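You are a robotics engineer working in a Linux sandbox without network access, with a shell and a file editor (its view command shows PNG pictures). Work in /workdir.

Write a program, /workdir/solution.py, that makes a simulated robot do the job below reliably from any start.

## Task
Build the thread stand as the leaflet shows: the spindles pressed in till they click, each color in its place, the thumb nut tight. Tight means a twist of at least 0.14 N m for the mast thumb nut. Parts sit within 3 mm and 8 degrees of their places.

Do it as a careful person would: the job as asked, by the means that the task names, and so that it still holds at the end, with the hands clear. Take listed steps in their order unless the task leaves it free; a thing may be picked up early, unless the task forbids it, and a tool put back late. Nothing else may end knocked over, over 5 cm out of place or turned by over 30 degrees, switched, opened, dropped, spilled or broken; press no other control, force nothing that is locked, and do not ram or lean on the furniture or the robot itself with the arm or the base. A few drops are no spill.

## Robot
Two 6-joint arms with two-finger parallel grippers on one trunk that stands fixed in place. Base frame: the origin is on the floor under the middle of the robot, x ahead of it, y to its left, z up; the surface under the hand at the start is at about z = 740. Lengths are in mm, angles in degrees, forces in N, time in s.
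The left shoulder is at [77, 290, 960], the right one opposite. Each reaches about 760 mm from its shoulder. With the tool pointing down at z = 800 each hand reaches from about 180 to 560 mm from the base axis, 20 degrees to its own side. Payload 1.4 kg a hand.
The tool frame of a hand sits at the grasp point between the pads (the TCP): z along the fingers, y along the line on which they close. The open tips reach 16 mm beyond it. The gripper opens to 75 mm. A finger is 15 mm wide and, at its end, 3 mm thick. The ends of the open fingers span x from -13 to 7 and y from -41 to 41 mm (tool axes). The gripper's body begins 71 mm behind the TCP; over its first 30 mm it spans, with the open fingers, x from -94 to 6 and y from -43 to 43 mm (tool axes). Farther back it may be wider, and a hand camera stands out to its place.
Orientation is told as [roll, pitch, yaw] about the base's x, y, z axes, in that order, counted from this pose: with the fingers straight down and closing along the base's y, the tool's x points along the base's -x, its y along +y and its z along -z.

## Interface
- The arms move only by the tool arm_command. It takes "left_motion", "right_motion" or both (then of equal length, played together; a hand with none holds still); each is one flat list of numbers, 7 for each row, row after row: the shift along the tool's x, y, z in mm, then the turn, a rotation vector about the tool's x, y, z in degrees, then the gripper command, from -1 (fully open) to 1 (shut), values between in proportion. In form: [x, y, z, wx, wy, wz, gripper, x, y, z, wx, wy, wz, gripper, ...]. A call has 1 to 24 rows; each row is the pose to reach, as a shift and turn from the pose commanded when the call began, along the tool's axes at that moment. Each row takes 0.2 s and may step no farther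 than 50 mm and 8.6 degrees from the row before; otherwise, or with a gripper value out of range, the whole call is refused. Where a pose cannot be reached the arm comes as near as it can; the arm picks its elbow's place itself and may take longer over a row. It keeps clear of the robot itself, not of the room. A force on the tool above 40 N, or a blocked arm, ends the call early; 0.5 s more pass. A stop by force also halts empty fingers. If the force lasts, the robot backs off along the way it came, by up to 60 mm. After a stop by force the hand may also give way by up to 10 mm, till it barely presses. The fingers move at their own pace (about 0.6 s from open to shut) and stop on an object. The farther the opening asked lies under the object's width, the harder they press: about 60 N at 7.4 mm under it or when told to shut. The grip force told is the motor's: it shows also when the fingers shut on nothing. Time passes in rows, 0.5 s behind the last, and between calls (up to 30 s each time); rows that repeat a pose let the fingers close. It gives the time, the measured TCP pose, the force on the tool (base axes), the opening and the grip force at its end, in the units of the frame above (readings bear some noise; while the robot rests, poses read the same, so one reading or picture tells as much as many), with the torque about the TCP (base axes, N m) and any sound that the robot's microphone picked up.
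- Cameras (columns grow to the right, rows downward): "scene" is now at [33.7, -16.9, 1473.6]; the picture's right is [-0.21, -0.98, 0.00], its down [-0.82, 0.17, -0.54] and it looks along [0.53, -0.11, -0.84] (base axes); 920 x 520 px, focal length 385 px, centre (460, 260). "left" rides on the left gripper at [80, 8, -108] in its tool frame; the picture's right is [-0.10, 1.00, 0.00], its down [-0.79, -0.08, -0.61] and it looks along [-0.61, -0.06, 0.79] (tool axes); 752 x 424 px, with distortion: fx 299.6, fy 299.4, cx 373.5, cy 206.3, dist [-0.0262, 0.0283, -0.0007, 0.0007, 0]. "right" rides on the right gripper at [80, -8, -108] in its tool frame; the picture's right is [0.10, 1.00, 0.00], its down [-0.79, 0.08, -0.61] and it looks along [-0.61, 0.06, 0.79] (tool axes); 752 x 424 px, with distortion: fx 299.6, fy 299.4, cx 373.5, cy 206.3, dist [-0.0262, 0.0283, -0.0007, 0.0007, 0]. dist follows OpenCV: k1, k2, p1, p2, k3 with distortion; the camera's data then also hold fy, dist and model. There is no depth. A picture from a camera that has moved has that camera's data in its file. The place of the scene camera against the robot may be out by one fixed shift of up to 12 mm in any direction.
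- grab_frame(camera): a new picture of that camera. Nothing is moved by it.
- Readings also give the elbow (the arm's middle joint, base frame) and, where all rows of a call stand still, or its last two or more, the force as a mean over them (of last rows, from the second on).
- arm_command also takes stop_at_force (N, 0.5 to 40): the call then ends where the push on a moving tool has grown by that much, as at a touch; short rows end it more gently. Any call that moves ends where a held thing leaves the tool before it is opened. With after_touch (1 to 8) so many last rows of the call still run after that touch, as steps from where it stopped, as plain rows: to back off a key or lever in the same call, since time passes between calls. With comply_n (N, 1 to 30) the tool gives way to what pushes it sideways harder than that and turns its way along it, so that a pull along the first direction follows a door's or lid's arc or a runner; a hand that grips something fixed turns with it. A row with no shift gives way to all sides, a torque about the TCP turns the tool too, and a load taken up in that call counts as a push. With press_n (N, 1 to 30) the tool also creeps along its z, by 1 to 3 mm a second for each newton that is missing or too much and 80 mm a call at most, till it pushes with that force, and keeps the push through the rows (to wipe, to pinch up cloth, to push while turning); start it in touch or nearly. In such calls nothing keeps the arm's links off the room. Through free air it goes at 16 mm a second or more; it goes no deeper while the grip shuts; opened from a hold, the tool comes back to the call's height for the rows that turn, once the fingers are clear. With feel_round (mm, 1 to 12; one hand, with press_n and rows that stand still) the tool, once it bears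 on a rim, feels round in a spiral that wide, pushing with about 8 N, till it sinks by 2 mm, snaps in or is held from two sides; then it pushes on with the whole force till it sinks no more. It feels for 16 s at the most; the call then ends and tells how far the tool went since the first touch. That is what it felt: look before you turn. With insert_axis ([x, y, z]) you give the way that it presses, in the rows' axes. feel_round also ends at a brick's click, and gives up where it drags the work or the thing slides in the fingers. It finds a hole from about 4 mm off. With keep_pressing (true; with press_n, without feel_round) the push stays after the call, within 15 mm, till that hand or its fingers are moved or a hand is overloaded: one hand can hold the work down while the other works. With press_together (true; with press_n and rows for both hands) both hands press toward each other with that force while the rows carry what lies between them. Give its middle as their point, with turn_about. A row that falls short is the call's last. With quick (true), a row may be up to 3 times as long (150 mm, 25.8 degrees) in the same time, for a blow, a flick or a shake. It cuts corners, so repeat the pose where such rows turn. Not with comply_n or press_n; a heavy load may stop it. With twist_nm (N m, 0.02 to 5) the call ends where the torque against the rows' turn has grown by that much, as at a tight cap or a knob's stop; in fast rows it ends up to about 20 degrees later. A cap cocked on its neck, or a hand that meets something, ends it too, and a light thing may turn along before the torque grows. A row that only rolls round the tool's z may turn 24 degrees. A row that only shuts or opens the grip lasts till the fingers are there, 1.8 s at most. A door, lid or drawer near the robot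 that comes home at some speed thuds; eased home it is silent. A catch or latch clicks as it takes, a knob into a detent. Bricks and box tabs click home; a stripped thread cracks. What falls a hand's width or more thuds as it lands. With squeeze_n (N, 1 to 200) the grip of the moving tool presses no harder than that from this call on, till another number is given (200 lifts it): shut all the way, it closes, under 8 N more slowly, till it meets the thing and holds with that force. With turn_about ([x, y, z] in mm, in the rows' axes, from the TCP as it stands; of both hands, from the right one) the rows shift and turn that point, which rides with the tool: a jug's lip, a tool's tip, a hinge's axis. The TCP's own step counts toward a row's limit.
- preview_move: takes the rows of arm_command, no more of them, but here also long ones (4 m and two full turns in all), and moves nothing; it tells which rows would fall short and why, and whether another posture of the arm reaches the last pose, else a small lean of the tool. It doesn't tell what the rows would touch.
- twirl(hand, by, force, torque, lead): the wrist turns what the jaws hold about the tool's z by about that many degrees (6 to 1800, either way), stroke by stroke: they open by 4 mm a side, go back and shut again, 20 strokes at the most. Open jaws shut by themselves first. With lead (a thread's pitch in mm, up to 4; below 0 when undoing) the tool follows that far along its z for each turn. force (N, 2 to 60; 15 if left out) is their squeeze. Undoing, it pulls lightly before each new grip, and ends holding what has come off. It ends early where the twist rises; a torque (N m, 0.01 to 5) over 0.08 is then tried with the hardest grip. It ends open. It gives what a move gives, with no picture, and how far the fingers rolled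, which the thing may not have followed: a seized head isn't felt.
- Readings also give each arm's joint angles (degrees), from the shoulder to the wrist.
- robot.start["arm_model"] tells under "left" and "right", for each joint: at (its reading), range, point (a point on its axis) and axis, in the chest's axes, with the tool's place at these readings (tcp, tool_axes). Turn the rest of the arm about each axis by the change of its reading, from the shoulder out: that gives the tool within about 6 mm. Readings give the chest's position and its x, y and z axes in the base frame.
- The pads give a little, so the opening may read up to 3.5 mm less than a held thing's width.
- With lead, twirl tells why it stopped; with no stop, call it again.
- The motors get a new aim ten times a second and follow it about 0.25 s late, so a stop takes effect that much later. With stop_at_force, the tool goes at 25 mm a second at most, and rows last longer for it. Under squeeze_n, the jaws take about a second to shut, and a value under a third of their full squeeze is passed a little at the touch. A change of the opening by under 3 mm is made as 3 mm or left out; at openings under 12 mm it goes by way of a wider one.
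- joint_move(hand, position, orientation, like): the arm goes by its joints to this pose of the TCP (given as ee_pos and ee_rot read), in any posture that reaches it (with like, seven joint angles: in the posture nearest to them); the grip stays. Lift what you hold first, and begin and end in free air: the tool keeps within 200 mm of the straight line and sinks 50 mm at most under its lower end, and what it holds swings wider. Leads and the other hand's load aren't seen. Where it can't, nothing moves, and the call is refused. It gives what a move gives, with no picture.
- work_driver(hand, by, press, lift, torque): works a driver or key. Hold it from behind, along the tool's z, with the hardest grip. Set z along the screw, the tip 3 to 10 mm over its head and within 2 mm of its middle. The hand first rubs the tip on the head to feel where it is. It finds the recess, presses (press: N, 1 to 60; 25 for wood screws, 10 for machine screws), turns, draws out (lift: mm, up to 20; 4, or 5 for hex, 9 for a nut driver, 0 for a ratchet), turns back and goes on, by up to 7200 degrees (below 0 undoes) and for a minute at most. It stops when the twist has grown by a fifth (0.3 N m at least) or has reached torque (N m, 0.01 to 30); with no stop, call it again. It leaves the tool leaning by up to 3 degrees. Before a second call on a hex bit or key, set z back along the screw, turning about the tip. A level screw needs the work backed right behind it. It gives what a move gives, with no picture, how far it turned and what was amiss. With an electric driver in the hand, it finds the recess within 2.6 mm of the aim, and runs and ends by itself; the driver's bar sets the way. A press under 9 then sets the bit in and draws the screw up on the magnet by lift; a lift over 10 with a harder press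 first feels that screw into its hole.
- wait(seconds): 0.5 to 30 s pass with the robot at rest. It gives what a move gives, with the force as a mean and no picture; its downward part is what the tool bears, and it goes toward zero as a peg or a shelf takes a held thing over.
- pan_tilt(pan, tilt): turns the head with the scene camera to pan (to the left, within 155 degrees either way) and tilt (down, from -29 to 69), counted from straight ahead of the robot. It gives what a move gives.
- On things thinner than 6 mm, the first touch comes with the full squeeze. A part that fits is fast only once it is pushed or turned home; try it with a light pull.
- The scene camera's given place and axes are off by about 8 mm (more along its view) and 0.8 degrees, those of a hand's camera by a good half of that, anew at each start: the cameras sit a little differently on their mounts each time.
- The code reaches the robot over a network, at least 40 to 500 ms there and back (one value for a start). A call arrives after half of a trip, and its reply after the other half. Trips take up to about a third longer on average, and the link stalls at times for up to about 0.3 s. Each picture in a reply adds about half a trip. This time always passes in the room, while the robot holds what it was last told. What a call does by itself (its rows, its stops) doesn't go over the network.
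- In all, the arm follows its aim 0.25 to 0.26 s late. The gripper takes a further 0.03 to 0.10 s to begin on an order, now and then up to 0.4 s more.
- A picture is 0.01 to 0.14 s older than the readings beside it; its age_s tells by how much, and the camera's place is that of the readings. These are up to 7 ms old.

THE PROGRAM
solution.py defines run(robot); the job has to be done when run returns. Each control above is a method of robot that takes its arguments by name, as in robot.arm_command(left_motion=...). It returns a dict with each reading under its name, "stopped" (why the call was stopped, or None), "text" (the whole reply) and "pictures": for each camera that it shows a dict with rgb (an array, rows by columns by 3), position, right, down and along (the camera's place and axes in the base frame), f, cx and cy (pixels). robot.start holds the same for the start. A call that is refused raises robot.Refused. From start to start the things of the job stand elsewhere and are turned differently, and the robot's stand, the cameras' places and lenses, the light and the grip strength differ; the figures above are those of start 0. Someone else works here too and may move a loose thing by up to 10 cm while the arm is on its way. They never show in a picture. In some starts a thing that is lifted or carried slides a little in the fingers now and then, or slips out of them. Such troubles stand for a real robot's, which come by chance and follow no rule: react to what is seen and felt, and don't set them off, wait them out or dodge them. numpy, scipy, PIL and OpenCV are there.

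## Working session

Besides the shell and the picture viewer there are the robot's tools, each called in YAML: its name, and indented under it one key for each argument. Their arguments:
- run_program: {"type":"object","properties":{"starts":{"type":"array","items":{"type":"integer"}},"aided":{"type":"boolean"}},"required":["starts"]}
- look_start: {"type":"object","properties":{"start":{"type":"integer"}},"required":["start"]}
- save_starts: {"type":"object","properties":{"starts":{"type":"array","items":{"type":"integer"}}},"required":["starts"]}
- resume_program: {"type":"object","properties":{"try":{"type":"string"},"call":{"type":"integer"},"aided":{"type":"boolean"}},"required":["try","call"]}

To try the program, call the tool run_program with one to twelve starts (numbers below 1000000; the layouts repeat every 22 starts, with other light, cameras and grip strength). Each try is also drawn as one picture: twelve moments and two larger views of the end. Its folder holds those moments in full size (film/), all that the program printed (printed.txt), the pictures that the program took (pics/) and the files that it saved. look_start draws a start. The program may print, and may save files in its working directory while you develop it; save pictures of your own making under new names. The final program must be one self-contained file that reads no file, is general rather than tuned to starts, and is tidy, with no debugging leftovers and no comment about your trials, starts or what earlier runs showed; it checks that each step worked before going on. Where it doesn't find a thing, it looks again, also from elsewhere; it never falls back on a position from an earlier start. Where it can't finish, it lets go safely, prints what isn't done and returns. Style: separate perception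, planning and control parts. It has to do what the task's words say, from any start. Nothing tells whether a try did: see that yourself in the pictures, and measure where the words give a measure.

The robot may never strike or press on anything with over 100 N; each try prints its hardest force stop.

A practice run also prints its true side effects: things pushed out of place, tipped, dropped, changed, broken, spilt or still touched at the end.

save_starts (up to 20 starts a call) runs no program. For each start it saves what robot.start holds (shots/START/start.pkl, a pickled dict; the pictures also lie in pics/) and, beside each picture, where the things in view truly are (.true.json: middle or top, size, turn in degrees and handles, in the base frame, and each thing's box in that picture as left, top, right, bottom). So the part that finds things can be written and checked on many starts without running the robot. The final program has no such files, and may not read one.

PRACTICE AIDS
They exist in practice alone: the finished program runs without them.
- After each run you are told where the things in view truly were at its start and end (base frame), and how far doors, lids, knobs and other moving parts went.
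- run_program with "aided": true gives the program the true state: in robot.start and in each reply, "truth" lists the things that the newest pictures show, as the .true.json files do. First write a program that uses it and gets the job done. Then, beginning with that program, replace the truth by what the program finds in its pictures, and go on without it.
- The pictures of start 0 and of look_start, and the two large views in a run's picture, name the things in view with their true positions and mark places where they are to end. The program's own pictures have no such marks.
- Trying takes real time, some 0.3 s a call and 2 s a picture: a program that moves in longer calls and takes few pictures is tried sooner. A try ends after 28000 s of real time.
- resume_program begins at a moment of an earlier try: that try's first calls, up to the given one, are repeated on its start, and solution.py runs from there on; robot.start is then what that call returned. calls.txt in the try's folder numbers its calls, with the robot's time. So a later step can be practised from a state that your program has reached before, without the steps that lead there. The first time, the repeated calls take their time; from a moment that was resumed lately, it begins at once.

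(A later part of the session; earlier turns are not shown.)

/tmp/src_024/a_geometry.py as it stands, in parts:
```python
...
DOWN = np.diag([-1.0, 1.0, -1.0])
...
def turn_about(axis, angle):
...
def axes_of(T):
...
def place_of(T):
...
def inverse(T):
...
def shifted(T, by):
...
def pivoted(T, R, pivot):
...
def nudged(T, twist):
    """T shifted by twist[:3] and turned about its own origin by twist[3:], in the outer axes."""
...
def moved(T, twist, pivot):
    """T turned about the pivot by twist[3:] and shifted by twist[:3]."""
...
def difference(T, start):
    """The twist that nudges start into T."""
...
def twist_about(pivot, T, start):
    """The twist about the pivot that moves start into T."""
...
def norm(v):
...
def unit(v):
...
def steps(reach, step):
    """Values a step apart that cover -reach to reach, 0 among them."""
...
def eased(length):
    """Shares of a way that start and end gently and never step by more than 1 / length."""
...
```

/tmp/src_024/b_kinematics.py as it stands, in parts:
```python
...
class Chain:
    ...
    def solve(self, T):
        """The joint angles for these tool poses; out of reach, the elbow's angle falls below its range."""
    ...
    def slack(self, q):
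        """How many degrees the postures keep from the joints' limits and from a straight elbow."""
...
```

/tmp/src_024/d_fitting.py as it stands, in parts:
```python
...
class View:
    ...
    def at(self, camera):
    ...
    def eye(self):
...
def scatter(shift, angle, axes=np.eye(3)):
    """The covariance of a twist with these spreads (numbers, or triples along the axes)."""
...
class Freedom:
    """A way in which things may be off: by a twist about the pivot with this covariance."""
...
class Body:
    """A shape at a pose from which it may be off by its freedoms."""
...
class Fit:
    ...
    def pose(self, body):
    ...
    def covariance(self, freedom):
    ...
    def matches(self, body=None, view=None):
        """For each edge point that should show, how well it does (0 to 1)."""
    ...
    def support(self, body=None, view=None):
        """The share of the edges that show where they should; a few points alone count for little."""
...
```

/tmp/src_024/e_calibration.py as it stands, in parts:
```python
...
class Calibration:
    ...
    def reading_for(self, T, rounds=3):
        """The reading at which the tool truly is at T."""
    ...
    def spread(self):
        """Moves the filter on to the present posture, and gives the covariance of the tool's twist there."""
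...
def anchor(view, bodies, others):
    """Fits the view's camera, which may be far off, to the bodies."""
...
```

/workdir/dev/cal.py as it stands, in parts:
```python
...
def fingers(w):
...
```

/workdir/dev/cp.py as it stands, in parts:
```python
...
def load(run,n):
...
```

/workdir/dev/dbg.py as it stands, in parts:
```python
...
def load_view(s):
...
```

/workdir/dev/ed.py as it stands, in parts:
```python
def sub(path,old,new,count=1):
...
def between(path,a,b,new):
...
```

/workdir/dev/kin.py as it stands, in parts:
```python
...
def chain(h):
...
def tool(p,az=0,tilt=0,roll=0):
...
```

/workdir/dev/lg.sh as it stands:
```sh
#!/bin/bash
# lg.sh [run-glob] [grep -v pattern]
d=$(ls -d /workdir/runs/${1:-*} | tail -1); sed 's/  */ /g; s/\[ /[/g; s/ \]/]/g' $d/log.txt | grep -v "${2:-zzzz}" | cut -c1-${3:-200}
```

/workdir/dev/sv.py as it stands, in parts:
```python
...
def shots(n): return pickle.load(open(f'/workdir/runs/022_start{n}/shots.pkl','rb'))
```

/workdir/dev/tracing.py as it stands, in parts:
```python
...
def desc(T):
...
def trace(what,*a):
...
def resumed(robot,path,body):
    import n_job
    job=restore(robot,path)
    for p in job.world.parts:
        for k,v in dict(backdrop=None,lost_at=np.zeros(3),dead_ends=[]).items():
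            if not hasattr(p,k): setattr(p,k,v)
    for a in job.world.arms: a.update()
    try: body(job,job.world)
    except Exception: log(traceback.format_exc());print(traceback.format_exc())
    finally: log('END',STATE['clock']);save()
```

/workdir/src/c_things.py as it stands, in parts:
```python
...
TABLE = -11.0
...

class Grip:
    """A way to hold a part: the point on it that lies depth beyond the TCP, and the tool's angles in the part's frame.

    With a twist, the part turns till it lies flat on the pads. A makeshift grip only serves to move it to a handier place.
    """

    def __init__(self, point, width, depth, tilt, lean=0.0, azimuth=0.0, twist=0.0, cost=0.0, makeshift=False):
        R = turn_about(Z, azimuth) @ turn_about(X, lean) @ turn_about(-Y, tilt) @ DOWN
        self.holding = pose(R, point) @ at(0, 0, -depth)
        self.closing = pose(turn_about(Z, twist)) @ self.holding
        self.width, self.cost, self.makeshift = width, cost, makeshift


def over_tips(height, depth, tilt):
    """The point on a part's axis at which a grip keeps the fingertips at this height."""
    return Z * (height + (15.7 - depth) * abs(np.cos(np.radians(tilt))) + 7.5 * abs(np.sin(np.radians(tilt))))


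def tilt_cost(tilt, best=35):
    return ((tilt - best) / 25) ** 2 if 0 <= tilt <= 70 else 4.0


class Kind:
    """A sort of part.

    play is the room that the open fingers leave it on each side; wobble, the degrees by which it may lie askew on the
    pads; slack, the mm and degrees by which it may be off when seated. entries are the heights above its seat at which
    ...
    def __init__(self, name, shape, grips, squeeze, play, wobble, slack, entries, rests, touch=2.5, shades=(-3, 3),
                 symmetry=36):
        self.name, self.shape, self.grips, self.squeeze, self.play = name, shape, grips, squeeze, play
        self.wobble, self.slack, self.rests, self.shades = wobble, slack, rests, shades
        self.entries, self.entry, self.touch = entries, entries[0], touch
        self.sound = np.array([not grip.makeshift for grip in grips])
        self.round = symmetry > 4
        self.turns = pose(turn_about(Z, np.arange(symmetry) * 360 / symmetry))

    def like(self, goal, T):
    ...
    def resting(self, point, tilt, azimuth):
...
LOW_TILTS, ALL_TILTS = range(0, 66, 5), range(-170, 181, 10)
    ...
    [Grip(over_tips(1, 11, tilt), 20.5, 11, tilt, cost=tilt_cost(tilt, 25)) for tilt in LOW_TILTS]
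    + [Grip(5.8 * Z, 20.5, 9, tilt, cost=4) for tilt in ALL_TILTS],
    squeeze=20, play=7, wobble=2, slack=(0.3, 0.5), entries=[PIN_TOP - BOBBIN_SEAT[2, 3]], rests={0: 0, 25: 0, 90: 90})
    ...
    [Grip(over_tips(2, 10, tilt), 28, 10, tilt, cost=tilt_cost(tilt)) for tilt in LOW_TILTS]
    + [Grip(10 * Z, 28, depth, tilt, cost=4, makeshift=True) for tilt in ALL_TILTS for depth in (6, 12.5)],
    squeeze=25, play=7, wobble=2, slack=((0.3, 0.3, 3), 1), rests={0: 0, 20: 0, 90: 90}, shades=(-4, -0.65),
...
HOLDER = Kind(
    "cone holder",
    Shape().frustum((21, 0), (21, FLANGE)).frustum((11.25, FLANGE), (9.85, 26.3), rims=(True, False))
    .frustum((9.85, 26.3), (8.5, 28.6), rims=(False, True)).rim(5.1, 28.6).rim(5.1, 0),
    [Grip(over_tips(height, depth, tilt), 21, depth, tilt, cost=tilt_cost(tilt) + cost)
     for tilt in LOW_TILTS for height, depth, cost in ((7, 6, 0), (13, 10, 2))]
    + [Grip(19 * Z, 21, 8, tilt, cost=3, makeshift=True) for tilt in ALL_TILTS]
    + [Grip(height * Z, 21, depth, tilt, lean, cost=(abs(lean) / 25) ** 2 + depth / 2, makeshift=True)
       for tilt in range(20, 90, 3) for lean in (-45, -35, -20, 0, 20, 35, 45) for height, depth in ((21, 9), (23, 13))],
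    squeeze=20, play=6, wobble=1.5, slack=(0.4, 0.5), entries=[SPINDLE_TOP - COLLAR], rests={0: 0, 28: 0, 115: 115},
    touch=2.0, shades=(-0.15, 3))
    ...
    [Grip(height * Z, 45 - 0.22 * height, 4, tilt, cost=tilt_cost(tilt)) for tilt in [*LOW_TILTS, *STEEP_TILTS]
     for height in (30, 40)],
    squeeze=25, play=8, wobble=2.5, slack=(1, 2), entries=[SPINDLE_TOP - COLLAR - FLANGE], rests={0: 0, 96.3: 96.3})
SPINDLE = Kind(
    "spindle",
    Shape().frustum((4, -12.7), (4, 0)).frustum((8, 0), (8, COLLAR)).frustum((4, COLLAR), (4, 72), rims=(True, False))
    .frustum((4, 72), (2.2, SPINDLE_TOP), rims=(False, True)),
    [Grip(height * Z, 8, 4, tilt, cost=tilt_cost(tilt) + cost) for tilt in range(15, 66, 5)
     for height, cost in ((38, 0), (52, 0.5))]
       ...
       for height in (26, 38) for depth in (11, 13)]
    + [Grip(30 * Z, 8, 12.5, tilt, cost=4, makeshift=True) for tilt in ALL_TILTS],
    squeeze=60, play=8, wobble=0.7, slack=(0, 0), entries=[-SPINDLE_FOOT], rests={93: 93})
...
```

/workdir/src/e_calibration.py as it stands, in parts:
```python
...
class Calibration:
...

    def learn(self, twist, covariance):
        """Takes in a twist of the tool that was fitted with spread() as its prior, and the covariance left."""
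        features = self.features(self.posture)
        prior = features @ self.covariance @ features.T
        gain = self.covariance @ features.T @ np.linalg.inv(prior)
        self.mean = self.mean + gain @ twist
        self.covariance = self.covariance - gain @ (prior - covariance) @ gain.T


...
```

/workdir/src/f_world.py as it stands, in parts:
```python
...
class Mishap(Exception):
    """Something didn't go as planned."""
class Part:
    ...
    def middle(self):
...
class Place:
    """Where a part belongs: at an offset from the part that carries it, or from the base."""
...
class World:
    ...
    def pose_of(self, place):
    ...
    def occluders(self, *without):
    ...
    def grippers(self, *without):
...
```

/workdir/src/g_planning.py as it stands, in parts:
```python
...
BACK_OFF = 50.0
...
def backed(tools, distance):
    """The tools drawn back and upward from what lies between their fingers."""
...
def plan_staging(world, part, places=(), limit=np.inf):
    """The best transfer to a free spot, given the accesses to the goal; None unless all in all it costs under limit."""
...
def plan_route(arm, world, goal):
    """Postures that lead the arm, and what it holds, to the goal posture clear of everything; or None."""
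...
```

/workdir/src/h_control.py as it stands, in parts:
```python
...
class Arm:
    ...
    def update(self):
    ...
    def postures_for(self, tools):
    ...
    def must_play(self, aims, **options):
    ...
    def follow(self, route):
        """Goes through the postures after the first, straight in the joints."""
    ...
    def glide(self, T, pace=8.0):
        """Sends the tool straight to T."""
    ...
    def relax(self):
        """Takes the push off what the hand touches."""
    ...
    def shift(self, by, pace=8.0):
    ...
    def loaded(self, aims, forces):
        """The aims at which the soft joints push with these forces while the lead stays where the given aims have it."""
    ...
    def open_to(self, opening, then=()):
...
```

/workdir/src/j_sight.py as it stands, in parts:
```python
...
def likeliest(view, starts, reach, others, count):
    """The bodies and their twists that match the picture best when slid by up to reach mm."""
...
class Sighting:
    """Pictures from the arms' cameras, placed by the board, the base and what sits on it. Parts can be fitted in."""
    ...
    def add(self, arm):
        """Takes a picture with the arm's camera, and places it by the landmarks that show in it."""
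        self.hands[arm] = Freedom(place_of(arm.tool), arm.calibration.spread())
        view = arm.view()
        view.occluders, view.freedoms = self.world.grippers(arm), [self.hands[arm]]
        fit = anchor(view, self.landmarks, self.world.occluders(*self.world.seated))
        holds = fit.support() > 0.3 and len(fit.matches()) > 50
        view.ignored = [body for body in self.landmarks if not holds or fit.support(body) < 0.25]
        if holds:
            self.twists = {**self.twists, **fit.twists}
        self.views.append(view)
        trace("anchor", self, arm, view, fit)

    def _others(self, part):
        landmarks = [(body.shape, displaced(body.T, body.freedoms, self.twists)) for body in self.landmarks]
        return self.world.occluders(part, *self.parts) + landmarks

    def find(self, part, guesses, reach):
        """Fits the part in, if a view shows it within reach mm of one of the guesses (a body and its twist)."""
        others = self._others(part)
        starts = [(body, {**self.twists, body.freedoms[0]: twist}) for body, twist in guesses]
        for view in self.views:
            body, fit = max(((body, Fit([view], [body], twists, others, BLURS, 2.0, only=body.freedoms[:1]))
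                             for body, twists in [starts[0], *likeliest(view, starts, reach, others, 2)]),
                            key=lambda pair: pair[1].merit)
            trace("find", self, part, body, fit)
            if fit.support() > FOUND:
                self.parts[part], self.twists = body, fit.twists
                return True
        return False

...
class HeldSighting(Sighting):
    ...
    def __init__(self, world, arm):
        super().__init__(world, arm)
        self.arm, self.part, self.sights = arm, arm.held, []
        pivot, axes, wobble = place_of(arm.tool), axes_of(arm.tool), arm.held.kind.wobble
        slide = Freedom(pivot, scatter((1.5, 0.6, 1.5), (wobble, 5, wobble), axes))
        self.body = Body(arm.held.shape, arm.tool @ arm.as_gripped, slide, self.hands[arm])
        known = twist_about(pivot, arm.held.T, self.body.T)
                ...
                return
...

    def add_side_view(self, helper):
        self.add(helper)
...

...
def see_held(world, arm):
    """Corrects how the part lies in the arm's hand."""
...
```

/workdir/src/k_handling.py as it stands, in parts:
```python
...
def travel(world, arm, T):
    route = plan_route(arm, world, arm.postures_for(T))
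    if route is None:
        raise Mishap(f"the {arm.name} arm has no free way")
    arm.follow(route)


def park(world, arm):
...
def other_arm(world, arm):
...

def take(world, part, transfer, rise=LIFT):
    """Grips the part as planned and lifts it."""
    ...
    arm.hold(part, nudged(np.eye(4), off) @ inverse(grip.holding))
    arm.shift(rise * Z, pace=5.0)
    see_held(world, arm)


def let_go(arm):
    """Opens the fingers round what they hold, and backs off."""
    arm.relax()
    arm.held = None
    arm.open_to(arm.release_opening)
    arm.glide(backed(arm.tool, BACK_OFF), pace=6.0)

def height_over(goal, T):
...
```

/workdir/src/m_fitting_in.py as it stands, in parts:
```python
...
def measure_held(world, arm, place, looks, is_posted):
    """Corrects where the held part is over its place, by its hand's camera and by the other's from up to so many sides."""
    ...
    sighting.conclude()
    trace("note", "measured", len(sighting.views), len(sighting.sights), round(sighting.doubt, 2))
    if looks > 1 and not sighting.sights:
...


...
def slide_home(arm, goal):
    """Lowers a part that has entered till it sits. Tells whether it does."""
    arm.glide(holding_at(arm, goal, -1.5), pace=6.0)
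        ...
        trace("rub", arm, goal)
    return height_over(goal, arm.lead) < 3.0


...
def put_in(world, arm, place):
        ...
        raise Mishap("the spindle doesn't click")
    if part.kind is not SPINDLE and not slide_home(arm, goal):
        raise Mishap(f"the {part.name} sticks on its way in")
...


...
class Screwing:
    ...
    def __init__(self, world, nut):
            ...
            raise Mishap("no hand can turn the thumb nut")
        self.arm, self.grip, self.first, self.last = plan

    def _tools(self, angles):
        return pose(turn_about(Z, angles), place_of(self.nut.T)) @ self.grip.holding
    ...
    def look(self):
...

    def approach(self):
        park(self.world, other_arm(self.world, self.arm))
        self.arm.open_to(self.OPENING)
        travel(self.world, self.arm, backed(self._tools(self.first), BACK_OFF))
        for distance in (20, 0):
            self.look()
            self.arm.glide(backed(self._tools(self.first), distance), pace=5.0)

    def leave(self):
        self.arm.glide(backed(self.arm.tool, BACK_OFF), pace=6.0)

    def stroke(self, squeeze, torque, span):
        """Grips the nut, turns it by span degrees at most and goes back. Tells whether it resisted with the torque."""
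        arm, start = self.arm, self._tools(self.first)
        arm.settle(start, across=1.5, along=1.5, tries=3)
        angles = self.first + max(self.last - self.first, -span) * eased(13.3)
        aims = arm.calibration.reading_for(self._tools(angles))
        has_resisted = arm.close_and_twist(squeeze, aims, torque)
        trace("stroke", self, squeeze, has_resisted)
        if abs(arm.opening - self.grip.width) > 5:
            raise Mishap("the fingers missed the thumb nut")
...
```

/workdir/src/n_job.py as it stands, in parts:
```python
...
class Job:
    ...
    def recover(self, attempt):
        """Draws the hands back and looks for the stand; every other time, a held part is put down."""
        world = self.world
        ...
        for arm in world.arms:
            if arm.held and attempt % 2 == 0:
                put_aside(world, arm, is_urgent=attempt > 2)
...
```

```bash
cd /workdir && grep -h -A2 "left the tool" runs/0*/log.txt /dev/null | grep MISHAP | sed 's/  */ /g' | cut -c1-210; grep -l "left the tool" runs/0*/log.txt | tr '\n' ' '; echo; dev/lg.sh 027_start21 "lookout" 200 | grep -B8 -A16 "^#548 MISHAP"; dev/lg.sh 027_start10 "lookout" 200 | grep -A22 "^#314 MISHAP"
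```

```text
#159 MISHAP the spindle slipped out of the left hand @ check_hold < play < must_play < follow < travel < carry_over < line_up < put_in < install
#450 MISHAP the right arm was stopped: stopped in row 10 (right hand): the held thing left the tool; the commanded pose is now the measured one @ must_play < nudge < correct < shift < take < fetch < install
#453 MISHAP the blue cone slipped out of the right hand @ check_hold < play < must_play < follow < travel < carry_over < line_up < put_in < install
#275 MISHAP the cone holder slipped out of the left hand @ check_hold < play < must_play < follow < travel < carry_over < line_up < put_in < install
#548 MISHAP the right arm was stopped: stopped in row 11 (right hand): the held thing left the tool; the commanded pose is now the measured one @ must_play < nudge < correct < shift < take < fetch < install
#231 MISHAP the mast slipped out of the left hand @ check_hold < play < must_play < nudge < correct < settle < set_down < put_aside < recover
runs/024_start12/log.txt runs/024_start8/log.txt runs/027_start12/log.txt runs/027_start21/log.txt runs/027_start3/log.txt 
#537 base 0.6951201679157573 [1.33 0.06 0. 0. 0. -0.49]
#537 PLAN blue cone [-40. -406. 20.] right final=True cost 0.1 az-20 tilt35 lean-0 hold az0 tilt35 lean0 to [-26. -74. 27.]
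#540 look 126 r sup 0.79/76 ign 11 tw [0.4 1.8 -0.2 0. 0. 0.2]
#540 fit blue cone [126] 0.81/246 [-0.5 -1. 0. -0. -0. 0.] err[-0.1 -0.6 -0.] tilt 0.2/0 base [-0.4 0.2 -0.3]
#542 look 127 r sup 0.71/81 ign 11 tw [0.3 0.1 0.3 -0. -0. -0.]
#542 fit blue cone [127] 0.80/255 [0.4 0.1 0.1 -0. 0. -0.] err[0.3 -0.4 0.1] tilt 0.2/0 base [-0.4 0.2 -0.3]
#545 closed blue cone w 37.4 g 25.5 off [0.7 0.3 1. 0. 0. 0.]
#546 ! arm_command stopped in row 11 (right hand): the held thing left the tool; the commanded pose is now the measured one
#548 MISHAP the right arm was stopped: stopped in row 11 (right hand): the held thing left the tool; the commanded pose is now the measured one @ must_play < nudge < correct < shift < take < fetch < i
#549 base 0.6805989438163517 [1.67 0.23 0. 0. 0. -0.95]
#552 look 128 r sup 0.76/202 0.72/212 0.21/84 0.73/85 0.37/12 0.52/12 0.50/46 0.53/47 0.66/33 0.52/31 0.72/136 0.76/159 ign 1 tw [1.3 -2.1 -0. -0.2 -0.1 -0.2]
#555 look 129 l sup 0.53/92 0.68/146 0.35/12 0.62/36 0.45/23 0.59/60 ign 6 tw [-1. -0.2 0.2 0. 0.1 -0.]
#555 fit blue cone [128, 129] 0.39/242 0.10/100 [-0.1 -0.6 -2.3 1.9 12.9 -1.6] err[-7.3 -0.1 22.6] tilt 10.4/4 base [-0.5 0.3 -0.3]
#555 measured 2 1 2.54
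#555 line_up blue cone miss [-2.7 17.5 -10.9 0.6 -10.3 -0.] 
#562 look 130 r sup 0.76/161 0.73/161 0.64/87 0.77/74 0.37/12 0.28/12 0.61/47 0.67/52 0.33/9 0.30/6 0.73/155 0.74/159 ign 0 tw [-0.1 1.3 0. 0.1 -0. 0.1]
#562 WEAK find blue cone sup 0.30 n 268 err[-16.3 -2.2 16.6] tilt 1.4/24
#562 WEAK find blue cone sup 0.16 n 242 err[-11.4 -1. 18.7] tilt 10.6/24
#562 MISHAP the blue cone doesn't show in the hand @ __init__ < measure_held < line_up < put_in < install
#565 base 0.7068200949915795 [1.09 -0.21 0. 0. 0. 0.02]
#568 look 131 r sup 0.67/86 0.71/187 0.46/88 0.68/32 0.58/29 ign 7 tw [-0.7 0.1 -0.7 0.1 0.1 -0.]
#568 WEAK find blue cone sup 0.17 n 240 err[-12.7 3.5 21.9] tilt 10.5/26
#568 WEAK find blue cone sup 0.17 n 240 err[-12.7 3.5 21.9] tilt 10.5/26
#580 set_down blue cone err[-32.1 10.7 24.8] tilt 7.5/0
#583 base 0.7044369798859685 [1.01 -0.27 0. 0. 0. -0.34]
#314 MISHAP the cone holder doesn't show in the hand @ __init__ < see_held < take < fetch < install
#315 base 0.7226406387478224 [-1.05 0.76 0. -0. 0. -0.11]
#318 look 71 l sup 0.70/152 0.65/287 0.64/58 0.54/12 0.62/91 0.63/79 0.51/68 ign 0 tw [0.3 0.8 -0.4 0.1 -0.1 0.1]
#318 WEAK find cone holder sup 0.07 n 146 err[1.9 -2.8 22.7] tilt 1.1/5
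#318 WEAK find cone holder sup 0.24 n 206 err[-2.3 2.5 7.8] tilt 7.8/5
#318 MISHAP the cone holder doesn't show in the hand @ __init__ < measure_held < line_up < put_in < install
#319 base 0.7220770962762411 [-1.11 0.77 0. -0. 0. -0.09]
#323 look 72 l sup 0.67/95 0.69/274 0.44/37 0.80/86 0.65/90 0.62/59 ign 1 tw [-1. -1.3 0.7 -0.1 -0.1 -0.]
#323 WEAK find cone holder sup 0.11 n 143 err[1.9 -3.8 24.4] tilt 0.4/4
#323 WEAK find cone holder sup 0.05 n 154 err[0.8 -1.7 19.3] tilt 1.7/4
#335 set_down cone holder err[2.3 -2.9 10.] tilt 3.3/0
#338 base 0.7131026666032619 [-0.95 0.76 0. -0. 0. -0.11]
#340 look 73 l sup 0.73/136 0.66/246 0.71/46 0.62/74 0.27/17 ign 2 tw [-0.3 -0.2 -0.5 -0. -0. 0.1]
#340 recognise cone holder [73] sup [0.77] lvl True lead 0.25 ev 130 SURE [-146. 52. 3.] err[0.4 0.2 0.2] tilt 0.0/0
#340 PLAN cone holder [-146. 52. 3.] left final=True cost 1.3 az-60 tilt30 lean0 hold az0 tilt30 lean0 to [-26. 76. 22.]
#343 look 74 l sup 0.71/117 0.68/269 0.26/6 0.79/94 0.66/87 0.50/45 ign 1 tw [-0. -0.8 0.9 -0.1 -0.1 -0.]
#343 fit cone holder [74] 0.75/200 [0.3 -0.5 -0. -0. -0. -0.] err[0.6 -0.3 0.2] tilt 0.0/0 base [-1. 1. -0.1]
#345 look 75 l sup 0.70/101 0.67/262 0.80/72 0.63/92 0.45/31 ign 2 tw [0. 0. 0. 0. -0. 0.]
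#345 fit cone holder [75] 0.69/211 [0.2 -0.3 -0. -0. -0. 0.] err[0.9 -0.6 0.2] tilt 0.1/0 base [-1. 1. -0.1]
#351 closed cone holder w 20.8 g 16.4 off [-0.2 -2. 0.2 -0.3 -0. -0.2]
#353 look 76 l sup 0.68/84 0.69/281 0.44/35 0.77/84 0.71/94 0.57/59 ign 1 tw [-0.2 -0.2 0. -0. 0. -0.]
#353 fit cone holder [76] 0.61/157 [0.3 -0.1 1.2 -0.6 -0.3 0.] err[0.6 0.5 0.8] tilt 0.4/0 base [-0.9 0.9 -0.1]
#357 look 77 l sup 0.74/154 0.70/287 0.48/31 0.69/92 0.65/78 0.58/71 ign 1 tw [-0.2 0.5 -1.6 0.1 0.1 -0.1]
```

```bash
cd /workdir && for s in 2 4; do echo == $s; dev/lg.sh 027_start$s "look\|fit " 150 | sed -n '/STEP nut on/,$p' | tail -32; done; grep -h "gap " runs/024_start{10,11,15}/log.txt | tail -0; for s in 10 11 15; do grep "gap " runs/024_start$s/log.txt | tail -1 | cut -c1-150; done
```

```text
== 2
#604 stroke 20 False turned -111 dz -1.4 M [0.01 0. 0.02] w 27.1
#607 stroke 20 False turned -111 dz -1.6 M [-0.02 -0.05 0.03] w 26.8
#610 stroke 20 False turned -111 dz -1.3 M [-0.07 0. 0.04] w 26.4
#612 stroke 20 False turned -111 dz 0.1 M [-0.06 -0.02 0.02] w 27.1
#614 gap 2.57 skew -3.6 bar[6.5 3. 204.] y-95.0 t0 nut[36.5 1. 218.] y-129.0 t0 base[-1.5 1. 20.] y-90.0 t0
#617 stroke 20 False turned -111 dz -1.5 M [-0.01 -0.01 0.02] w 26.8
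#621 stroke 20 False turned -110 dz -0.6 M [-0.1 -0.01 0.05] w 26.4
#624 stroke 20 False turned -110 dz -0.4 M [0.04 -0.01 0.05] w 26.8
#626 gap 1.57 skew -4.1 bar[6.5 3. 204.] y-95.0 t0 nut[36.5 1. 217.] y-101.0 t0 base[-1.5 1. 20.] y-90.0 t0
#629 stroke 20 False turned -111 dz -2.0 M [-0.05 -0.02 0.01] w 27.1
#631 gap 1.23 skew -4.0 bar[6.5 4. 204.] y-95.0 t0 nut[36.5 1. 217.] y148.0 t0 base[-1.5 1. 20.] y-90.0 t0
#633 stroke 20 False turned -111 dz 0.5 M [0.1 0.02 0.03] w 26.4
#635 gap 0.94 skew -3.4 bar[6.5 3. 204.] y-95.0 t0 nut[36.5 1. 216.] y38.0 t0 base[-1.5 1. 20.] y-90.0 t0
#646 bar -0.34384510920261596
#649 gap 0.74 skew -0.6 bar[6.5 2. 204.] y-92.0 t0 nut[36.5 1. 216.] y39.0 t0 base[-1.5 1. 20.] y-90.0 t0
#651 gap 0.97 skew -0.4 bar[6.5 2. 204.] y-92.0 t0 nut[36.5 1. 216.] y39.0 t0 base[-1.5 1. 20.] y-90.0 t0
#652 STEP run down clock 1599.5 real 2631 cpu 133
#654 stroke 20 False turned -110 dz -2.2 M [-0.03 -0.03 0.04] w 26.8
#656 gap 0.64 skew -1.8 bar[6.5 2. 204.] y-93.0 t0 nut[36.5 1. 216.] y-72.0 t0 base[-1.5 1. 20.] y-90.0 t0
#659 stroke 20 False turned -110 dz -0.4 M [-0.03 -0.05 0.07] w 27.1
#661 gap 0.28 skew -2.2 bar[6.5 3. 204.] y-94.0 t0 nut[36.5 1. 216.] y177.0 t0 base[-1.5 1. 20.] y-90.0 t0
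#663 stroke 20 False turned -111 dz -1.1 M [0. 0.03 0.03] w 26.4
#665 gap -0.08 skew -1.9 bar[6.5 3. 204.] y-94.0 t0 nut[36.5 1. 216.] y67.0 t0 base[-1.5 1. 20.] y-90.0 t0
#667 ! arm_command stopped in row 14 (left hand): the torque grew by the amount asked; the commanded pose is now the measured one
#668 stroke 20 True turned -56 dz -0.8 M [0.03 -0.03 -0.04] w 26.8
#670 gap -0.16 skew -0.8 bar[6.5 2. 204.] y-92.0 t0 nut[36.5 1. 215.] y11.0 t0 base[-1.5 1. 20.] y-90.0 t0
#672 ! arm_command stopped in row 10 (left hand): the torque grew by the amount asked; the commanded pose is now the measured one
#673 stroke 32 True turned -4 dz -1.1 M [0.09 0.06 0.07] w 26.8
#675 gap -0.17 skew -2.3 bar[6.5 3. 204.] y-94.0 t0 nut[36.5 1. 215.] y8.0 t0 base[-1.5 1. 20.] y-90.0 t0
#680 shown [('bobbin', np.float64(0.0)), ('mast', np.float64(0.81)), ('spindle', np.float64(0.3)), ('spindle', np.float64(0.0)), ('spindle', np.float6
#684 shown [('bobbin', np.float64(0.6)), ('mast', np.float64(0.8)), ('spindle', np.float64(0.36)), ('spindle', np.float64(0.35)), ('spindle', np.float
#685 END 1705.8
== 4
#730 stroke 20 False turned -110 dz -2.3 M [0.04 0. 0.05] w 27.0
#732 stroke 20 False turned -110 dz 0.1 M [-0.01 -0.04 0.04] w 26.8
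#734 stroke 20 False turned -111 dz -0.7 M [0.03 -0.08 0.01] w 26.5
#737 stroke 20 False turned -110 dz 0.6 M [0. -0.02 0.02] w 27.0
#739 gap 2.31 skew 0.8 bar[7.5 0. 204.] y-89.0 t0 nut[37.5 0. 218.] y-10.0 t0 base[-0.5 0. 20.] y-90.0 t0
#743 stroke 20 False turned -110 dz -2.5 M [0.02 -0.05 0.05] w 27.0
#745 stroke 20 False turned -110 dz 0.0 M [-0.06 -0.04 0.02] w 26.5
#747 gap 1.98 skew 0.4 bar[7.5 0. 204.] y-90.0 t0 nut[37.5 0. 217.] y130.0 t0 base[-0.5 0. 20.] y-90.0 t0
#750 stroke 20 False turned -110 dz -1.1 M [0.06 0.12 0.05] w 27.0
#752 gap 1.99 skew -0.8 bar[6.5 0. 204.] y-91.0 t0 nut[37.5 0. 217.] y20.0 t0 base[-0.5 0. 20.] y-90.0 t0
#754 stroke 20 False turned -110 dz -0.9 M [0. -0.01 0.07] w 26.8
#756 gap 1.02 skew 0.2 bar[7.5 0. 204.] y-90.0 t0 nut[37.5 0. 217.] y-91.0 t0 base[-0.5 0. 20.] y-90.0 t0
#758 stroke 20 False turned -111 dz -1.3 M [-0.04 -0.02 0.01] w 26.5
#760 gap 0.69 skew -0.5 bar[7.5 0. 204.] y-91.0 t0 nut[37.5 0. 216.] y159.0 t0 base[-0.5 0. 20.] y-90.0 t0
#773 bar 1.1980853749733371
#776 gap 1.35 skew 1.5 bar[7.5 -1. 204.] y-89.0 t0 nut[37.5 0. 216.] y161.0 t0 base[-0.5 0. 20.] y-90.0 t0
#778 gap 1.09 skew 1.5 bar[7.5 -1. 204.] y-89.0 t0 nut[37.5 0. 216.] y161.0 t0 base[-0.5 0. 20.] y-90.0 t0
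#779 STEP run down clock 1870.5 real 2998 cpu 160
#780 stroke 20 False turned -110 dz 3.7 M [-0.04 0.05 -0.01] w 27.0
#782 gap 0.63 skew -0.5 bar[7.5 0. 204.] y-90.0 t0 nut[37.5 0. 216.] y51.0 t0 base[-0.5 0. 20.] y-90.0 t0
#784 stroke 20 False turned -110 dz -1.8 M [0. 0.01 0.05] w 26.8
#786 gap 0.37 skew -1.3 bar[7.5 1. 204.] y-91.0 t0 nut[37.5 0. 216.] y-59.0 t0 base[-0.5 0. 20.] y-90.0 t0
#789 stroke 20 False turned -110 dz -2.9 M [0.04 0.02 -0.02] w 26.5
#791 gap 0.26 skew -1.2 bar[7.5 1. 204.] y-91.0 t0 nut[37.5 0. 216.] y-170.0 t0 base[-0.5 0. 20.] y-90.0 t0
#792 ! arm_command stopped in row 14 (right hand): the torque grew by the amount asked; the commanded pose is now the measured one
#793 stroke 20 True turned -54 dz 0.2 M [0.02 -0.05 0.02] w 27.0
#795 gap 0.36 skew 0.6 bar[6.5 0. 204.] y-90.0 t0 nut[37.5 0. 215.] y137.0 t0 base[-0.5 0. 20.] y-90.0 t0
#798 ! arm_command stopped in row 22 (right hand): the torque grew by the amount asked; the commanded pose is now the measured one
#799 stroke 32 True turned -21 dz -1.0 M [0.05 0.03 0.05] w 26.5
#801 gap 0.06 skew -1.6 bar[7.5 1. 204.] y-92.0 t0 nut[37.5 0. 215.] y126.0 t0 base[-0.5 0. 20.] y-90.0 t0
#805 shown [('bobbin', np.float64(0.57)), ('mast', np.float64(0.72)), ('spindle', np.float64(0.43)), ('spindle', np.float64(0.0)), ('spindle', np.floa
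#809 END 1975.3
```

```bash
cd /workdir && export OMP_NUM_THREADS=1 OPENBLAS_NUM_THREADS=1; cat dev/dbg.py | head -40; python3 - <<'E'
import sys;sys.path[:0]=['/workdir/dev']
from cp import *
from dbg import load_view,pickle
job,w=load('027_start14',688);arm=w.arms[1];S=pickle.load(open('runs/027_start14/shots.pkl','rb'))
nut=[p for p in w.parts if p.kind is NUT][0];w.seated.append(nut);bar=[p for p in w.parts if p.kind is BAR][0];nut.place=Place(at(0,0,13.5),bar)
v=load_view(S[166]);v.camera=arm.tool@arm.mount;C=arm.calibration.spread();print(np.sqrt(np.diag(C)),arm.posture)
sg=Sighting(w);f=Freedom(place_of(arm.tool),C);v.freedoms=[f];v.occluders=[]
fit=anchor(v,sg.landmarks,[]);print(fit.support(),fit.twists[f],fit.values@fit.values)
for k in (2,4):
  f=Freedom(place_of(arm.tool),C*k*k);v.freedoms=[f];fit=anchor(v,sg.landmarks,[]);print(k,fit.support(),fit.twists[f],fit.values@fit.values,fit.twists[f]@np.linalg.solve(C,fit.twists[f]))
E
```

```text
import sys,pickle,cv2,numpy as np
sys.path[:0]=['/workdir/src','/workdir/dev']
from a_geometry import *
from c_shapes import *
from d_fitting import *
from mont import mont,lab
np.set_printoptions(precision=2,suppress=True,linewidth=170)
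def draw(view,items,scale=1.,box=None,flip=True,text='',others=()):
    im=view.rgb.clip(0,255).astype(np.uint8)
    if box is None: box=(0,0,im.shape[1],im.shape[0])
    x0,y0,x1,y1=[int(v) for v in box]
    im=cv2.copyMakeBorder(im,400,400,400,400,cv2.BORDER_CONSTANT)[y0+400:y1+400,x0+400:x1+400]
    im=cv2.resize(im,None,fx=scale,fy=scale,interpolation=cv2.INTER_CUBIC)
    cols=[(255,0,0),(0,255,255),(255,0,255),(0,255,0),(255,255,0)]
    for k,(shape,T) in enumerate(items):
        p,px,n=visible_edges(view,shape,T,[o for o in others if o[1] is not T])
        for u,v in (px-(x0,y0)+.5)*scale-.5: cv2.circle(im,(int(round(u*4)),int(round(v*4))),3,cols[k%5],-1,cv2.LINE_AA,2)
    if flip: im=im[::-1,::-1]
    return lab(im,text)
def around(view,p,r):
    u,v=view.project(np.array(p,float));return (int(u-r),int(v-r),int(u-r)+2*r,int(v-r)+2*r)
def refine(make,g,groups,prior,gsig=3.,blurs=(2,1,.7,.6,.6),others=lambda T:(),gap=3.):
    """make(g,view)->Shape; groups: list of [views,T,expected]; joint fit of the shape numbers g (dict) and the poses"""
    names=list(g);g0=np.array([g[n] for n in names],float);x=g0.copy();K=len(x)
    for blur in blurs:
        H=np.eye(K)/gsig**2;b=-(x-g0)/gsig**2;back=[];rs=[]
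        for grp in groups:
            views,T,exp=grp[:3];Js=[];Os=[];Cs=[]
            for v in views:
                sh=make(dict(zip(names,x)),v);eye=apply(inverse(T),v.eye);sp=gap/v.scale(T[:3,3])
                P0,_=sh.edges(eye,sp);p,px,n=visible_edges(v,sh,T,others(T),gap)
                if len(p)<3: continue
                idx=np.array([np.argmin(((P0-q)**2).sum(1)) for q in p]);J=np.zeros((len(p),K))
                for k in range(K):
                    y=x.copy();y[k]+=1e-4;P1,_=make(dict(zip(names,y)),v).edges(eye,sp)
                    if len(P1)==len(P0): J[:,k]=((v.project(apply(T,P1[idx]))-px)*n).sum(1)/1e-4
                o,c=edge_candidates(v,px,n,int(2.5*blur+1.5));Js.append(np.c_[J,pixel_rates(v,T,p,n)]);Os.append(o);Cs.append(c)
            if not Js: back.append(None);continue
            J,o,c=map(np.concatenate,(Js,Os,Cs));l=c*np.exp(-.5*(o/blur)**2);sh_=l/(l.sum(1,keepdims=True)+.15);w=sh_.sum(1)/blur**2;m=(sh_*o).sum(1)/(sh_.sum(1)+1e-9)
            rs.append((np.sum(w*m*m)/w.sum())**.5)
[1.17 1.1  1.43 0.18 0.24 0.19] [  8.62  46.7   30.6   82.87  47.53 -64.41]
0.2662863512127106 [-3.54 -0.44 -1.65 -0.19  0.79  0.42] 40.28497728609291
2 0.6109397869423846 [-5.98  1.95 -3.23 -0.07  0.78  0.52] 14.193002139659917 49.092913889673625
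4 0.6132295131168036 [-6.69  3.27 -3.48 -0.15  0.6   0.6 ] 4.822802521837932 61.02607570302633
```

```bash
cd /workdir && cp -r src /tmp/src_027 && cat dev/ed.py && grep -n "def moved" -A8 src/a_geometry.py && grep -n "def steps" -A4 src/a_geometry.py && grep -n "def eased" -A6 src/a_geometry.py && grep -n "def nudged" -A5 src/a_geometry.py && grep -n "def twist_about" -A5 src/a_geometry.py && grep -n "width\|makeshift" src/*.py | grep -v "d_fitting\|c_things"
```

```text
def sub(path,old,new,count=1):
    s=open(path).read();assert old in s,(path,old);open(path,'w').write(s.replace(old,new,count))
def between(path,a,b,new):
    s=open(path).read();i=s.index(a);j=s.index(b,i) if b else len(s);open(path,'w').write(s[:i]+new+s[j:])
72:def moved(T, twist, pivot):
73-    """T turned about the pivot by twist[3:] and shifted by twist[:3]."""
74-    return shifted(pivoted(T, turn(twist[..., 3:]), pivot), twist[..., :3])
75-
76-
77-def difference(T, start):
78-    """The twist that nudges start into T."""
79-    rotation = turn_of(axes_of(T) @ np.swapaxes(axes_of(start), -1, -2))
80-    return np.concatenate([place_of(T) - place_of(start), rotation], -1)
127:def steps(reach, step):
128-    """Values a step apart that cover -reach to reach, 0 among them."""
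129-    count = int(round(reach / step))
130-    return step * np.arange(-count, count + 1.0)
131-
133:def eased(length):
134-    """Shares of a way that start and end gently and never step by more than 1 / length."""
135-    count = int(length * np.pi / 2) + 2
136-    return (1 - np.cos(np.pi * np.arange(1, count + 1) / count)) / 2
137-
138-
139-def tool_pose(p, azimuth=0.0, tilt=0.0, roll=0.0):
67:def nudged(T, twist):
68-    """T shifted by twist[:3] and turned about its own origin by twist[3:], in the outer axes."""
69-    return pose(turn(twist[..., 3:]) @ axes_of(T), place_of(T) + twist[..., :3])
70-
71-
72-def moved(T, twist, pivot):
83:def twist_about(pivot, T, start):
84-    """The twist about the pivot that moves start into T."""
85-    return difference(T @ inverse(start) @ at(*pivot), at(*pivot))
86-
87-
88-def norm(v):
src/g_planning.py:24:    return float(min(2 * round(grip.width / 2 + kind.play), FULL_OPENING))
src/h_control.py:60:        self.held, self.in_hand, self.as_gripped, self.held_width = None, None, None, 0.0
src/h_control.py:74:        self.reading, self.opening = self._reading(), float(self.read("grip_width"))
src/h_control.py:82:        self.held, self.in_hand, self.as_gripped, self.held_width = part, in_hand, in_hand, self.opening
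src/h_control.py:86:        if self.held and self.opening < self.held_width / 3:
src/i_survey.py:103:    def plates(self, has_colour, length, width):
src/i_survey.py:105:        for patch in patches(cv2.morphologyEx(np.uint8(has_colour(self.rgb)), cv2.MORPH_OPEN, disc(width / 70))):
src/i_survey.py:107:            if 0.65 < max(sides) / length < 1.3 and 0.5 < min(sides) / width < 1.5:
src/k_handling.py:65:    if not -4.5 < arm.opening - grip.width < 5 or arm.opening < grip.width / 4:
src/m_fitting_in.py:198:        if abs(arm.opening - self.grip.width) > 5:
```

```bash
cd /workdir && cat > /tmp/e1.py <<'E'
import sys;sys.path[:0]=['/workdir/dev']
from ed import *
f='src/c_things.py'
between(f,'class Grip:','def over_tips','''class Grip:
    """A way to hold a part: the point on it that lies depth beyond the TCP, and the tool's angles in the part's frame.

    Fingers that close with a cant or a twist turn the part till it lies flat on the pads; span is the room that it takes up
    between them at first. A makeshift grip only serves to move the part to a handier place.
    """

    def __init__(self, point, width, depth, tilt, lean=0.0, azimuth=0.0, cant=0.0, twist=0.0, span=None, cost=0.0,
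                 makeshift=False):
        R = turn_about(Z, azimuth) @ turn_about(X, lean) @ turn_about(-Y, tilt) @ DOWN
        self.holding = pose(R, point) @ at(0, 0, -depth)
        self.closing = moved(self.holding, np.array([0, 0, 0, cant, 0, twist]), point)
        self.width, self.span, self.twist, self.cost, self.makeshift = width, span or width, twist, cost, makeshift

    def fits(self, opening):
        """Whether fingers that stop at this opening hold the part as meant."""
        return opening > 2.5 if self.width is None else max(self.width - 4.5, self.width / 4) < opening < self.width + 3


def scoops(height, span, depth):
    """Grips that take a round part anyhow, from whatever side a hand can reach."""
    return [Grip(height * Z, None, depth, tilt, lean, span=span, cost=20, makeshift=True)
            for tilt in range(-165, 181, 15) for lean in steps(80, 20)]


''')
sub(f,'''    + [Grip(5.8 * Z, 20.5, 9, tilt, cost=4) for tilt in ALL_TILTS],''','''    + [Grip(5.8 * Z, 20.5, 9, tilt, cost=4) for tilt in ALL_TILTS] + scoops(5.8, 24, 11),''')
sub(f,'''for tilt in ALL_TILTS for depth in (6, 12.5)],''','''for tilt in ALL_TILTS for depth in (6, 12.5)] + scoops(10, 32, 11),''')
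between(f,'''    + [Grip(height * Z, 21, depth, tilt, lean, cost=(abs''','''    squeeze=20, play=6''','''    + [Grip(height * Z, 21, depth, tilt, cant=cant, span=21 + abs(cant) / 4, cost=(cant / 25) ** 2 + depth / 2, makeshift=True)
       for tilt in range(20, 90, 3) for cant in (-40, -30, -18, 0, 18, 30, 40) for height, depth in ((21, 9), (25, 11), (26, 13))]
    + scoops(14, 44, 11),
''')
sub(f,'''     for height in (30, 40)],''','''     for height in (30, 40)] + scoops(30, 60, 8),''')
sub(f,'''    + [Grip(30 * Z, 8, 12.5, tilt, cost=4, makeshift=True) for tilt in ALL_TILTS],''','''    + [Grip(30 * Z, 8, 12.5, tilt, cost=4, makeshift=True) for tilt in ALL_TILTS] + scoops(30, 24, 12.5),''')
sub(f,'''        self.round = symmetry > 4
''','''        self.round = symmetry > 4
        self.stands = self.round and 0 in rests
''')
sub('src/g_planning.py','round(grip.width / 2 + kind.play)','round(grip.span / 2 + kind.play)')

f='src/h_control.py'
sub(f,'''        self.held, self.in_hand, self.as_gripped, self.held_width = None, None, None, 0.0
''','''        self.held, self.in_hand, self.as_gripped, self.held_width, self.has_slid = None, None, None, 0.0, False
''')
sub(f,'''        self.held, self.in_hand, self.as_gripped, self.held_width = part, in_hand, in_hand, self.opening
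''','''        self.held, self.in_hand, self.as_gripped, self.held_width, self.has_slid = part, in_hand, in_hand, self.opening, False
''')

f='src/e_calibration.py'
sub(f,'''    def learn(self''','''    def loosen(self):
        """Allows for a far greater error near the present posture."""
        self.covariance[-6:, -6:] += 9 * np.eye(6)

    def learn(self''')

f='src/j_sight.py'
between(f,'''        self.hands[arm] = Freedom(place_of(arm.tool), arm.calibration.spread())
        view = arm.view()''','''        holds = fit.support()''','''        view = arm.view()
        view.occluders = self.world.grippers(arm)
        fit = self._anchor(arm, view)
        if fit.support() < 0.4 and len(fit.matches()) > 150:
            arm.calibration.loosen()
            fit = self._anchor(arm, view)
''')
sub(f,'''    def _others(self, part):''','''    def _anchor(self, arm, view):
        self.hands[arm] = Freedom(place_of(arm.tool), arm.calibration.spread())
        view.freedoms = [self.hands[arm]]
        return anchor(view, self.landmarks, self.world.occluders(*self.world.seated))

    def _others(self, part):''')
sub(f,'def find(self, part, guesses, reach):','def find(self, part, guesses, reach, trials=2):')
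sub(f,'likeliest(view, starts, reach, others, 2)]','likeliest(view, starts, reach, others, trials)]')
between(f,'''        pivot, axes, wobble = place_of(arm.tool)''','''    def add_side_view''','''        pivot, axes, wobble = place_of(arm.tool), axes_of(arm.tool), self.part.kind.wobble
        body = self._body(arm.tool @ arm.as_gripped, (1.5, 0.6, 1.5), (wobble, 5, wobble))
        known, closing = twist_about(pivot, self.part.T, body.T), axes[:, 1]
        turns = [np.r_[0, 0, 0, closing * angle] for angle in sorted(steps(16, 4), key=abs)]
        self.has_moved = not self.find(self.part, [(body, known + each) for each in turns], 8)
        if self.has_moved:
            down = unit(closing * closing[2] - Z)
            poses = [pivoted(shifted(self.part.T, drop * down), turn_about(closing, angle), pivot)
                     for drop in (0, 10, 20) for angle in sorted(steps(48, 6), key=abs)]
            if not self.find(self.part, [(self._body(T, (4, 1, 4), (2 * wobble, 5, 2 * wobble)), np.zeros(6)) for T in poses], 10, 5):
                raise Mishap(f"the {self.part.name} doesn't show in the hand")
        self.body = self.parts[self.part]

    def _body(self, T, shift, angle):
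        tool = self.arm.tool
        return Body(self.part.shape, T, Freedom(place_of(tool), scatter(shift, angle, axes_of(tool))), self.hands[self.arm])

    def conclude(self):
        """Also notes if a part that could be stood up and taken anew has slid far in the fingers."""
        arm, fit = self.arm, super().conclude()
        arm.has_slid |= self.part.kind.stands and norm(place_of(inverse(arm.in_hand) - inverse(arm.as_gripped))) > 10
        if self.has_moved:
            arm.as_gripped = arm.in_hand
        return fit

''')

f='src/k_handling.py'
sub(f,'''    route = plan_route(arm, world, arm.postures_for(T))
    if route is None:
        raise Mishap(f"the {arm.name} arm has no free way")
    arm.follow(route)
''','''    posture = arm.postures_for(T)
    route = arm.chain.slack(posture) > -1 and plan_route(arm, world, posture)
    if not route:
        raise Mishap(f"the {arm.name} arm has no free way")
    arm.follow(route)
''')
sub(f,'''def take(world''','''def rock_flat(arm, grip):
    """Rocks the fingers on a bar that they hold by its corners, pressing it on its support, till it lies flat on the pads."""
    for angle in (4, 7, 10):
        if arm.opening > grip.width + 1:
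            turns = np.outer(angle * np.sin(np.linspace(0, 2 * np.pi, 13)), arm.aim[:3, 1])
            arm.must_play(np.r_[arm.loaded(nudged(arm.aim, np.c_[0 * turns, turns]), -4 * Z), [arm.aim]])
            trace("note", "rocked", angle, arm.opening)


def take(world''')
sub(f,'''    if not -4.5 < arm.opening - grip.width < 5 or arm.opening < grip.width / 4:
''','''    if grip.twist:
        rock_flat(arm, grip)
    if not grip.fits(arm.opening):
''')
sub(f,'''    arm.shift(rise * Z, pace=5.0)
    see_held(world, arm)
''','''    arm.shift(rise * Z, pace=5.0)
    if transfer.final:
        see_held(world, arm)
        check_grip(arm)


def check_grip(arm):
    if arm.has_slid:
        raise Mishap(f"the {arm.held.name} has slid in the fingers")
''')

f='src/m_fitting_in.py'
sub(f,'''    trace("note", "measured"''','''    check_grip(arm)
    trace("note", "measured"''')
sub(f,'''    """Lowers a part that has entered till it sits. Tells whether it does."""''','''    """Lowers a part that has entered till it sits. Tells whether it does, by the arm's readings."""''')
sub(f,'''    return height_over(goal, arm.lead) < 3.0
''','''    return height_over(goal, arm.lead) < 3.0 and norm(place_of(arm.lead - goal)[:2]) < 4


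def is_well_in(world, arm, place):
    """Whether the cameras show the held part so far in its place that it is safer let go than drawn out."""
    arm.relax()
    measure_held(world, arm, place, 1, True)
    miss = difference(arm.held.T, world.pose_of(place))
    trace("note", "well in?", miss)
    return norm(miss[:2]) < 4 and miss[2] < 0.6 * arm.held.kind.entries[-1]
''')
sub(f,'''    if part.kind is not SPINDLE and not slide_home(arm, goal):''','''    if part.kind is not SPINDLE and not (slide_home(arm, goal) or is_well_in(world, arm, place)):''')
between(f,'''    def approach(self):''','''    def stroke(self''','''    def approach(self):
        """Brings the open fingers round the nut halfway through a stroke, where the arm has most room, and turns them back."""
        park(self.world, other_arm(self.world, self.arm))
        self.arm.open_to(self.OPENING)
        travel(self.world, self.arm, backed(self._tools(self.halfway), BACK_OFF))
        for distance in (20, 0):
            self.look()
            self.arm.glide(backed(self._tools(self.halfway), distance), pace=5.0)
        self.swing(self.halfway, (self.halfway + self.first) / 2)
        self.look()
        self.swing((self.halfway + self.first) / 2, self.first)

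    def swing(self, start, end):
        self.arm.must_play(self.arm.calibration.reading_for(self._tools(start + (end - start) * eased(abs(end - start) / 6))))

    def leave(self):
        self.swing(self.first, self.halfway)
        self.arm.glide(backed(self.arm.tool, BACK_OFF), pace=6.0)

''')
sub(f,'''        self.arm, self.grip, self.first, self.last = plan
''','''        self.arm, self.grip, self.first, self.last = plan
        self.halfway = (self.first + self.last) / 2
''')
sub(f,'if abs(arm.opening - self.grip.width) > 5:','if not self.grip.fits(arm.opening):')

f='src/n_job.py'
sub(f,'''            if arm.held and attempt % 2 == 0:''','''            if arm.held and (attempt % 2 == 0 or arm.has_slid):''')
sub(f,'''every other time, a held part is put down."""''','''a held part is put down if it has slid, else every other time."""''')
f='dev/tracing.py'
sub(f,"    for a in job.world.arms: a.update()","    for a in job.world.arms:\n        a.update()\n        if not hasattr(a,'has_slid'): a.has_slid=False")
E
python3 /tmp/e1.py && export OMP_NUM_THREADS=1 OPENBLAS_NUM_THREADS=1 && cat > /tmp/t.py <<'E'
import sys,time;sys.path[:0]=['/workdir/dev']
from cp import *
def show(p,t): print(t and f"{t.arm.name} final={t.final} cost {t.cost:.1f} w{t.grip.width} span {t.grip.span} {tracing.desc(p.T@t.tool_on_part)} hold {tracing.desc(t.grip.holding)} to {place_of(t.goal).round()}")
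for n in (53,229,349):
  job,w=load('027_start0',n);p=[p for p in w.parts if p.kind is HOLDER and p.middle[0]>200][0];t0=time.time();show(p,plan_staging(w,p));print(time.time()-t0)
job,w=load('027_start12',285);p=[p for p in w.parts if p.T is None][0];p.doubt=2
for az in range(0,360,45):
  p.T=HOLDER.resting((*p.lost_at[:2],TABLE),115,az);t0=time.time();print(az,end=' ');show(p,plan_staging(w,p));print(round(time.time()-t0,1))
E
python3 /tmp/t.py
```

```text
left final=False cost 9.2 w21 span 28.5 az-11 tilt59 lean-30 hold az0 tilt53 lean0 to [-49. 461. -11.]
2.2230136394500732
left final=False cost 9.2 w21 span 28.5 az-11 tilt59 lean-30 hold az0 tilt53 lean0 to [-49. 461. -11.]
2.0057826042175293
left final=False cost 9.1 w21 span 28.5 az-39 tilt59 lean30 hold az0 tilt53 lean0 to [-49. 441. -11.]
1.874784231185913
0 left final=False cost 20.7 wNone span 44 az3 tilt50 lean9 hold az0 tilt165 lean0 to [-147.  178.   10.]
1.7
45 left final=False cost 20.2 wNone span 44 az-3 tilt50 lean-9 hold az-67 tilt138 lean40 to [-147.  165.   10.]
1.9
90 left final=False cost 20.1 wNone span 44 az-1 tilt51 lean5 hold az-153 tilt104 lean60 to [-135.  159.   10.]
2.9
135 left final=False cost 24.1 wNone span 44 az-35 tilt56 lean9 hold az180 tilt60 lean0 to [-129.  175.   -1.]
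1.6
180 left final=False cost 25.0 wNone span 44 az-34 tilt56 lean9 hold az-160 tilt67 lean-40 to [-139.  178.   -1.]
1.4
225 left final=False cost 20.8 wNone span 44 az3 tilt47 lean2 hold az-170 tilt79 lean-40 to [-124.  178.   10.]
2.0
270 left final=False cost 20.1 wNone span 44 az1 tilt51 lean-5 hold az153 tilt104 lean-60 to [-129.  183.   10.]
2.5
315 left final=False cost 20.1 wNone span 44 az3 tilt50 lean9 hold az67 tilt138 lean-40 to [-142.  183.   10.]
2.4
```

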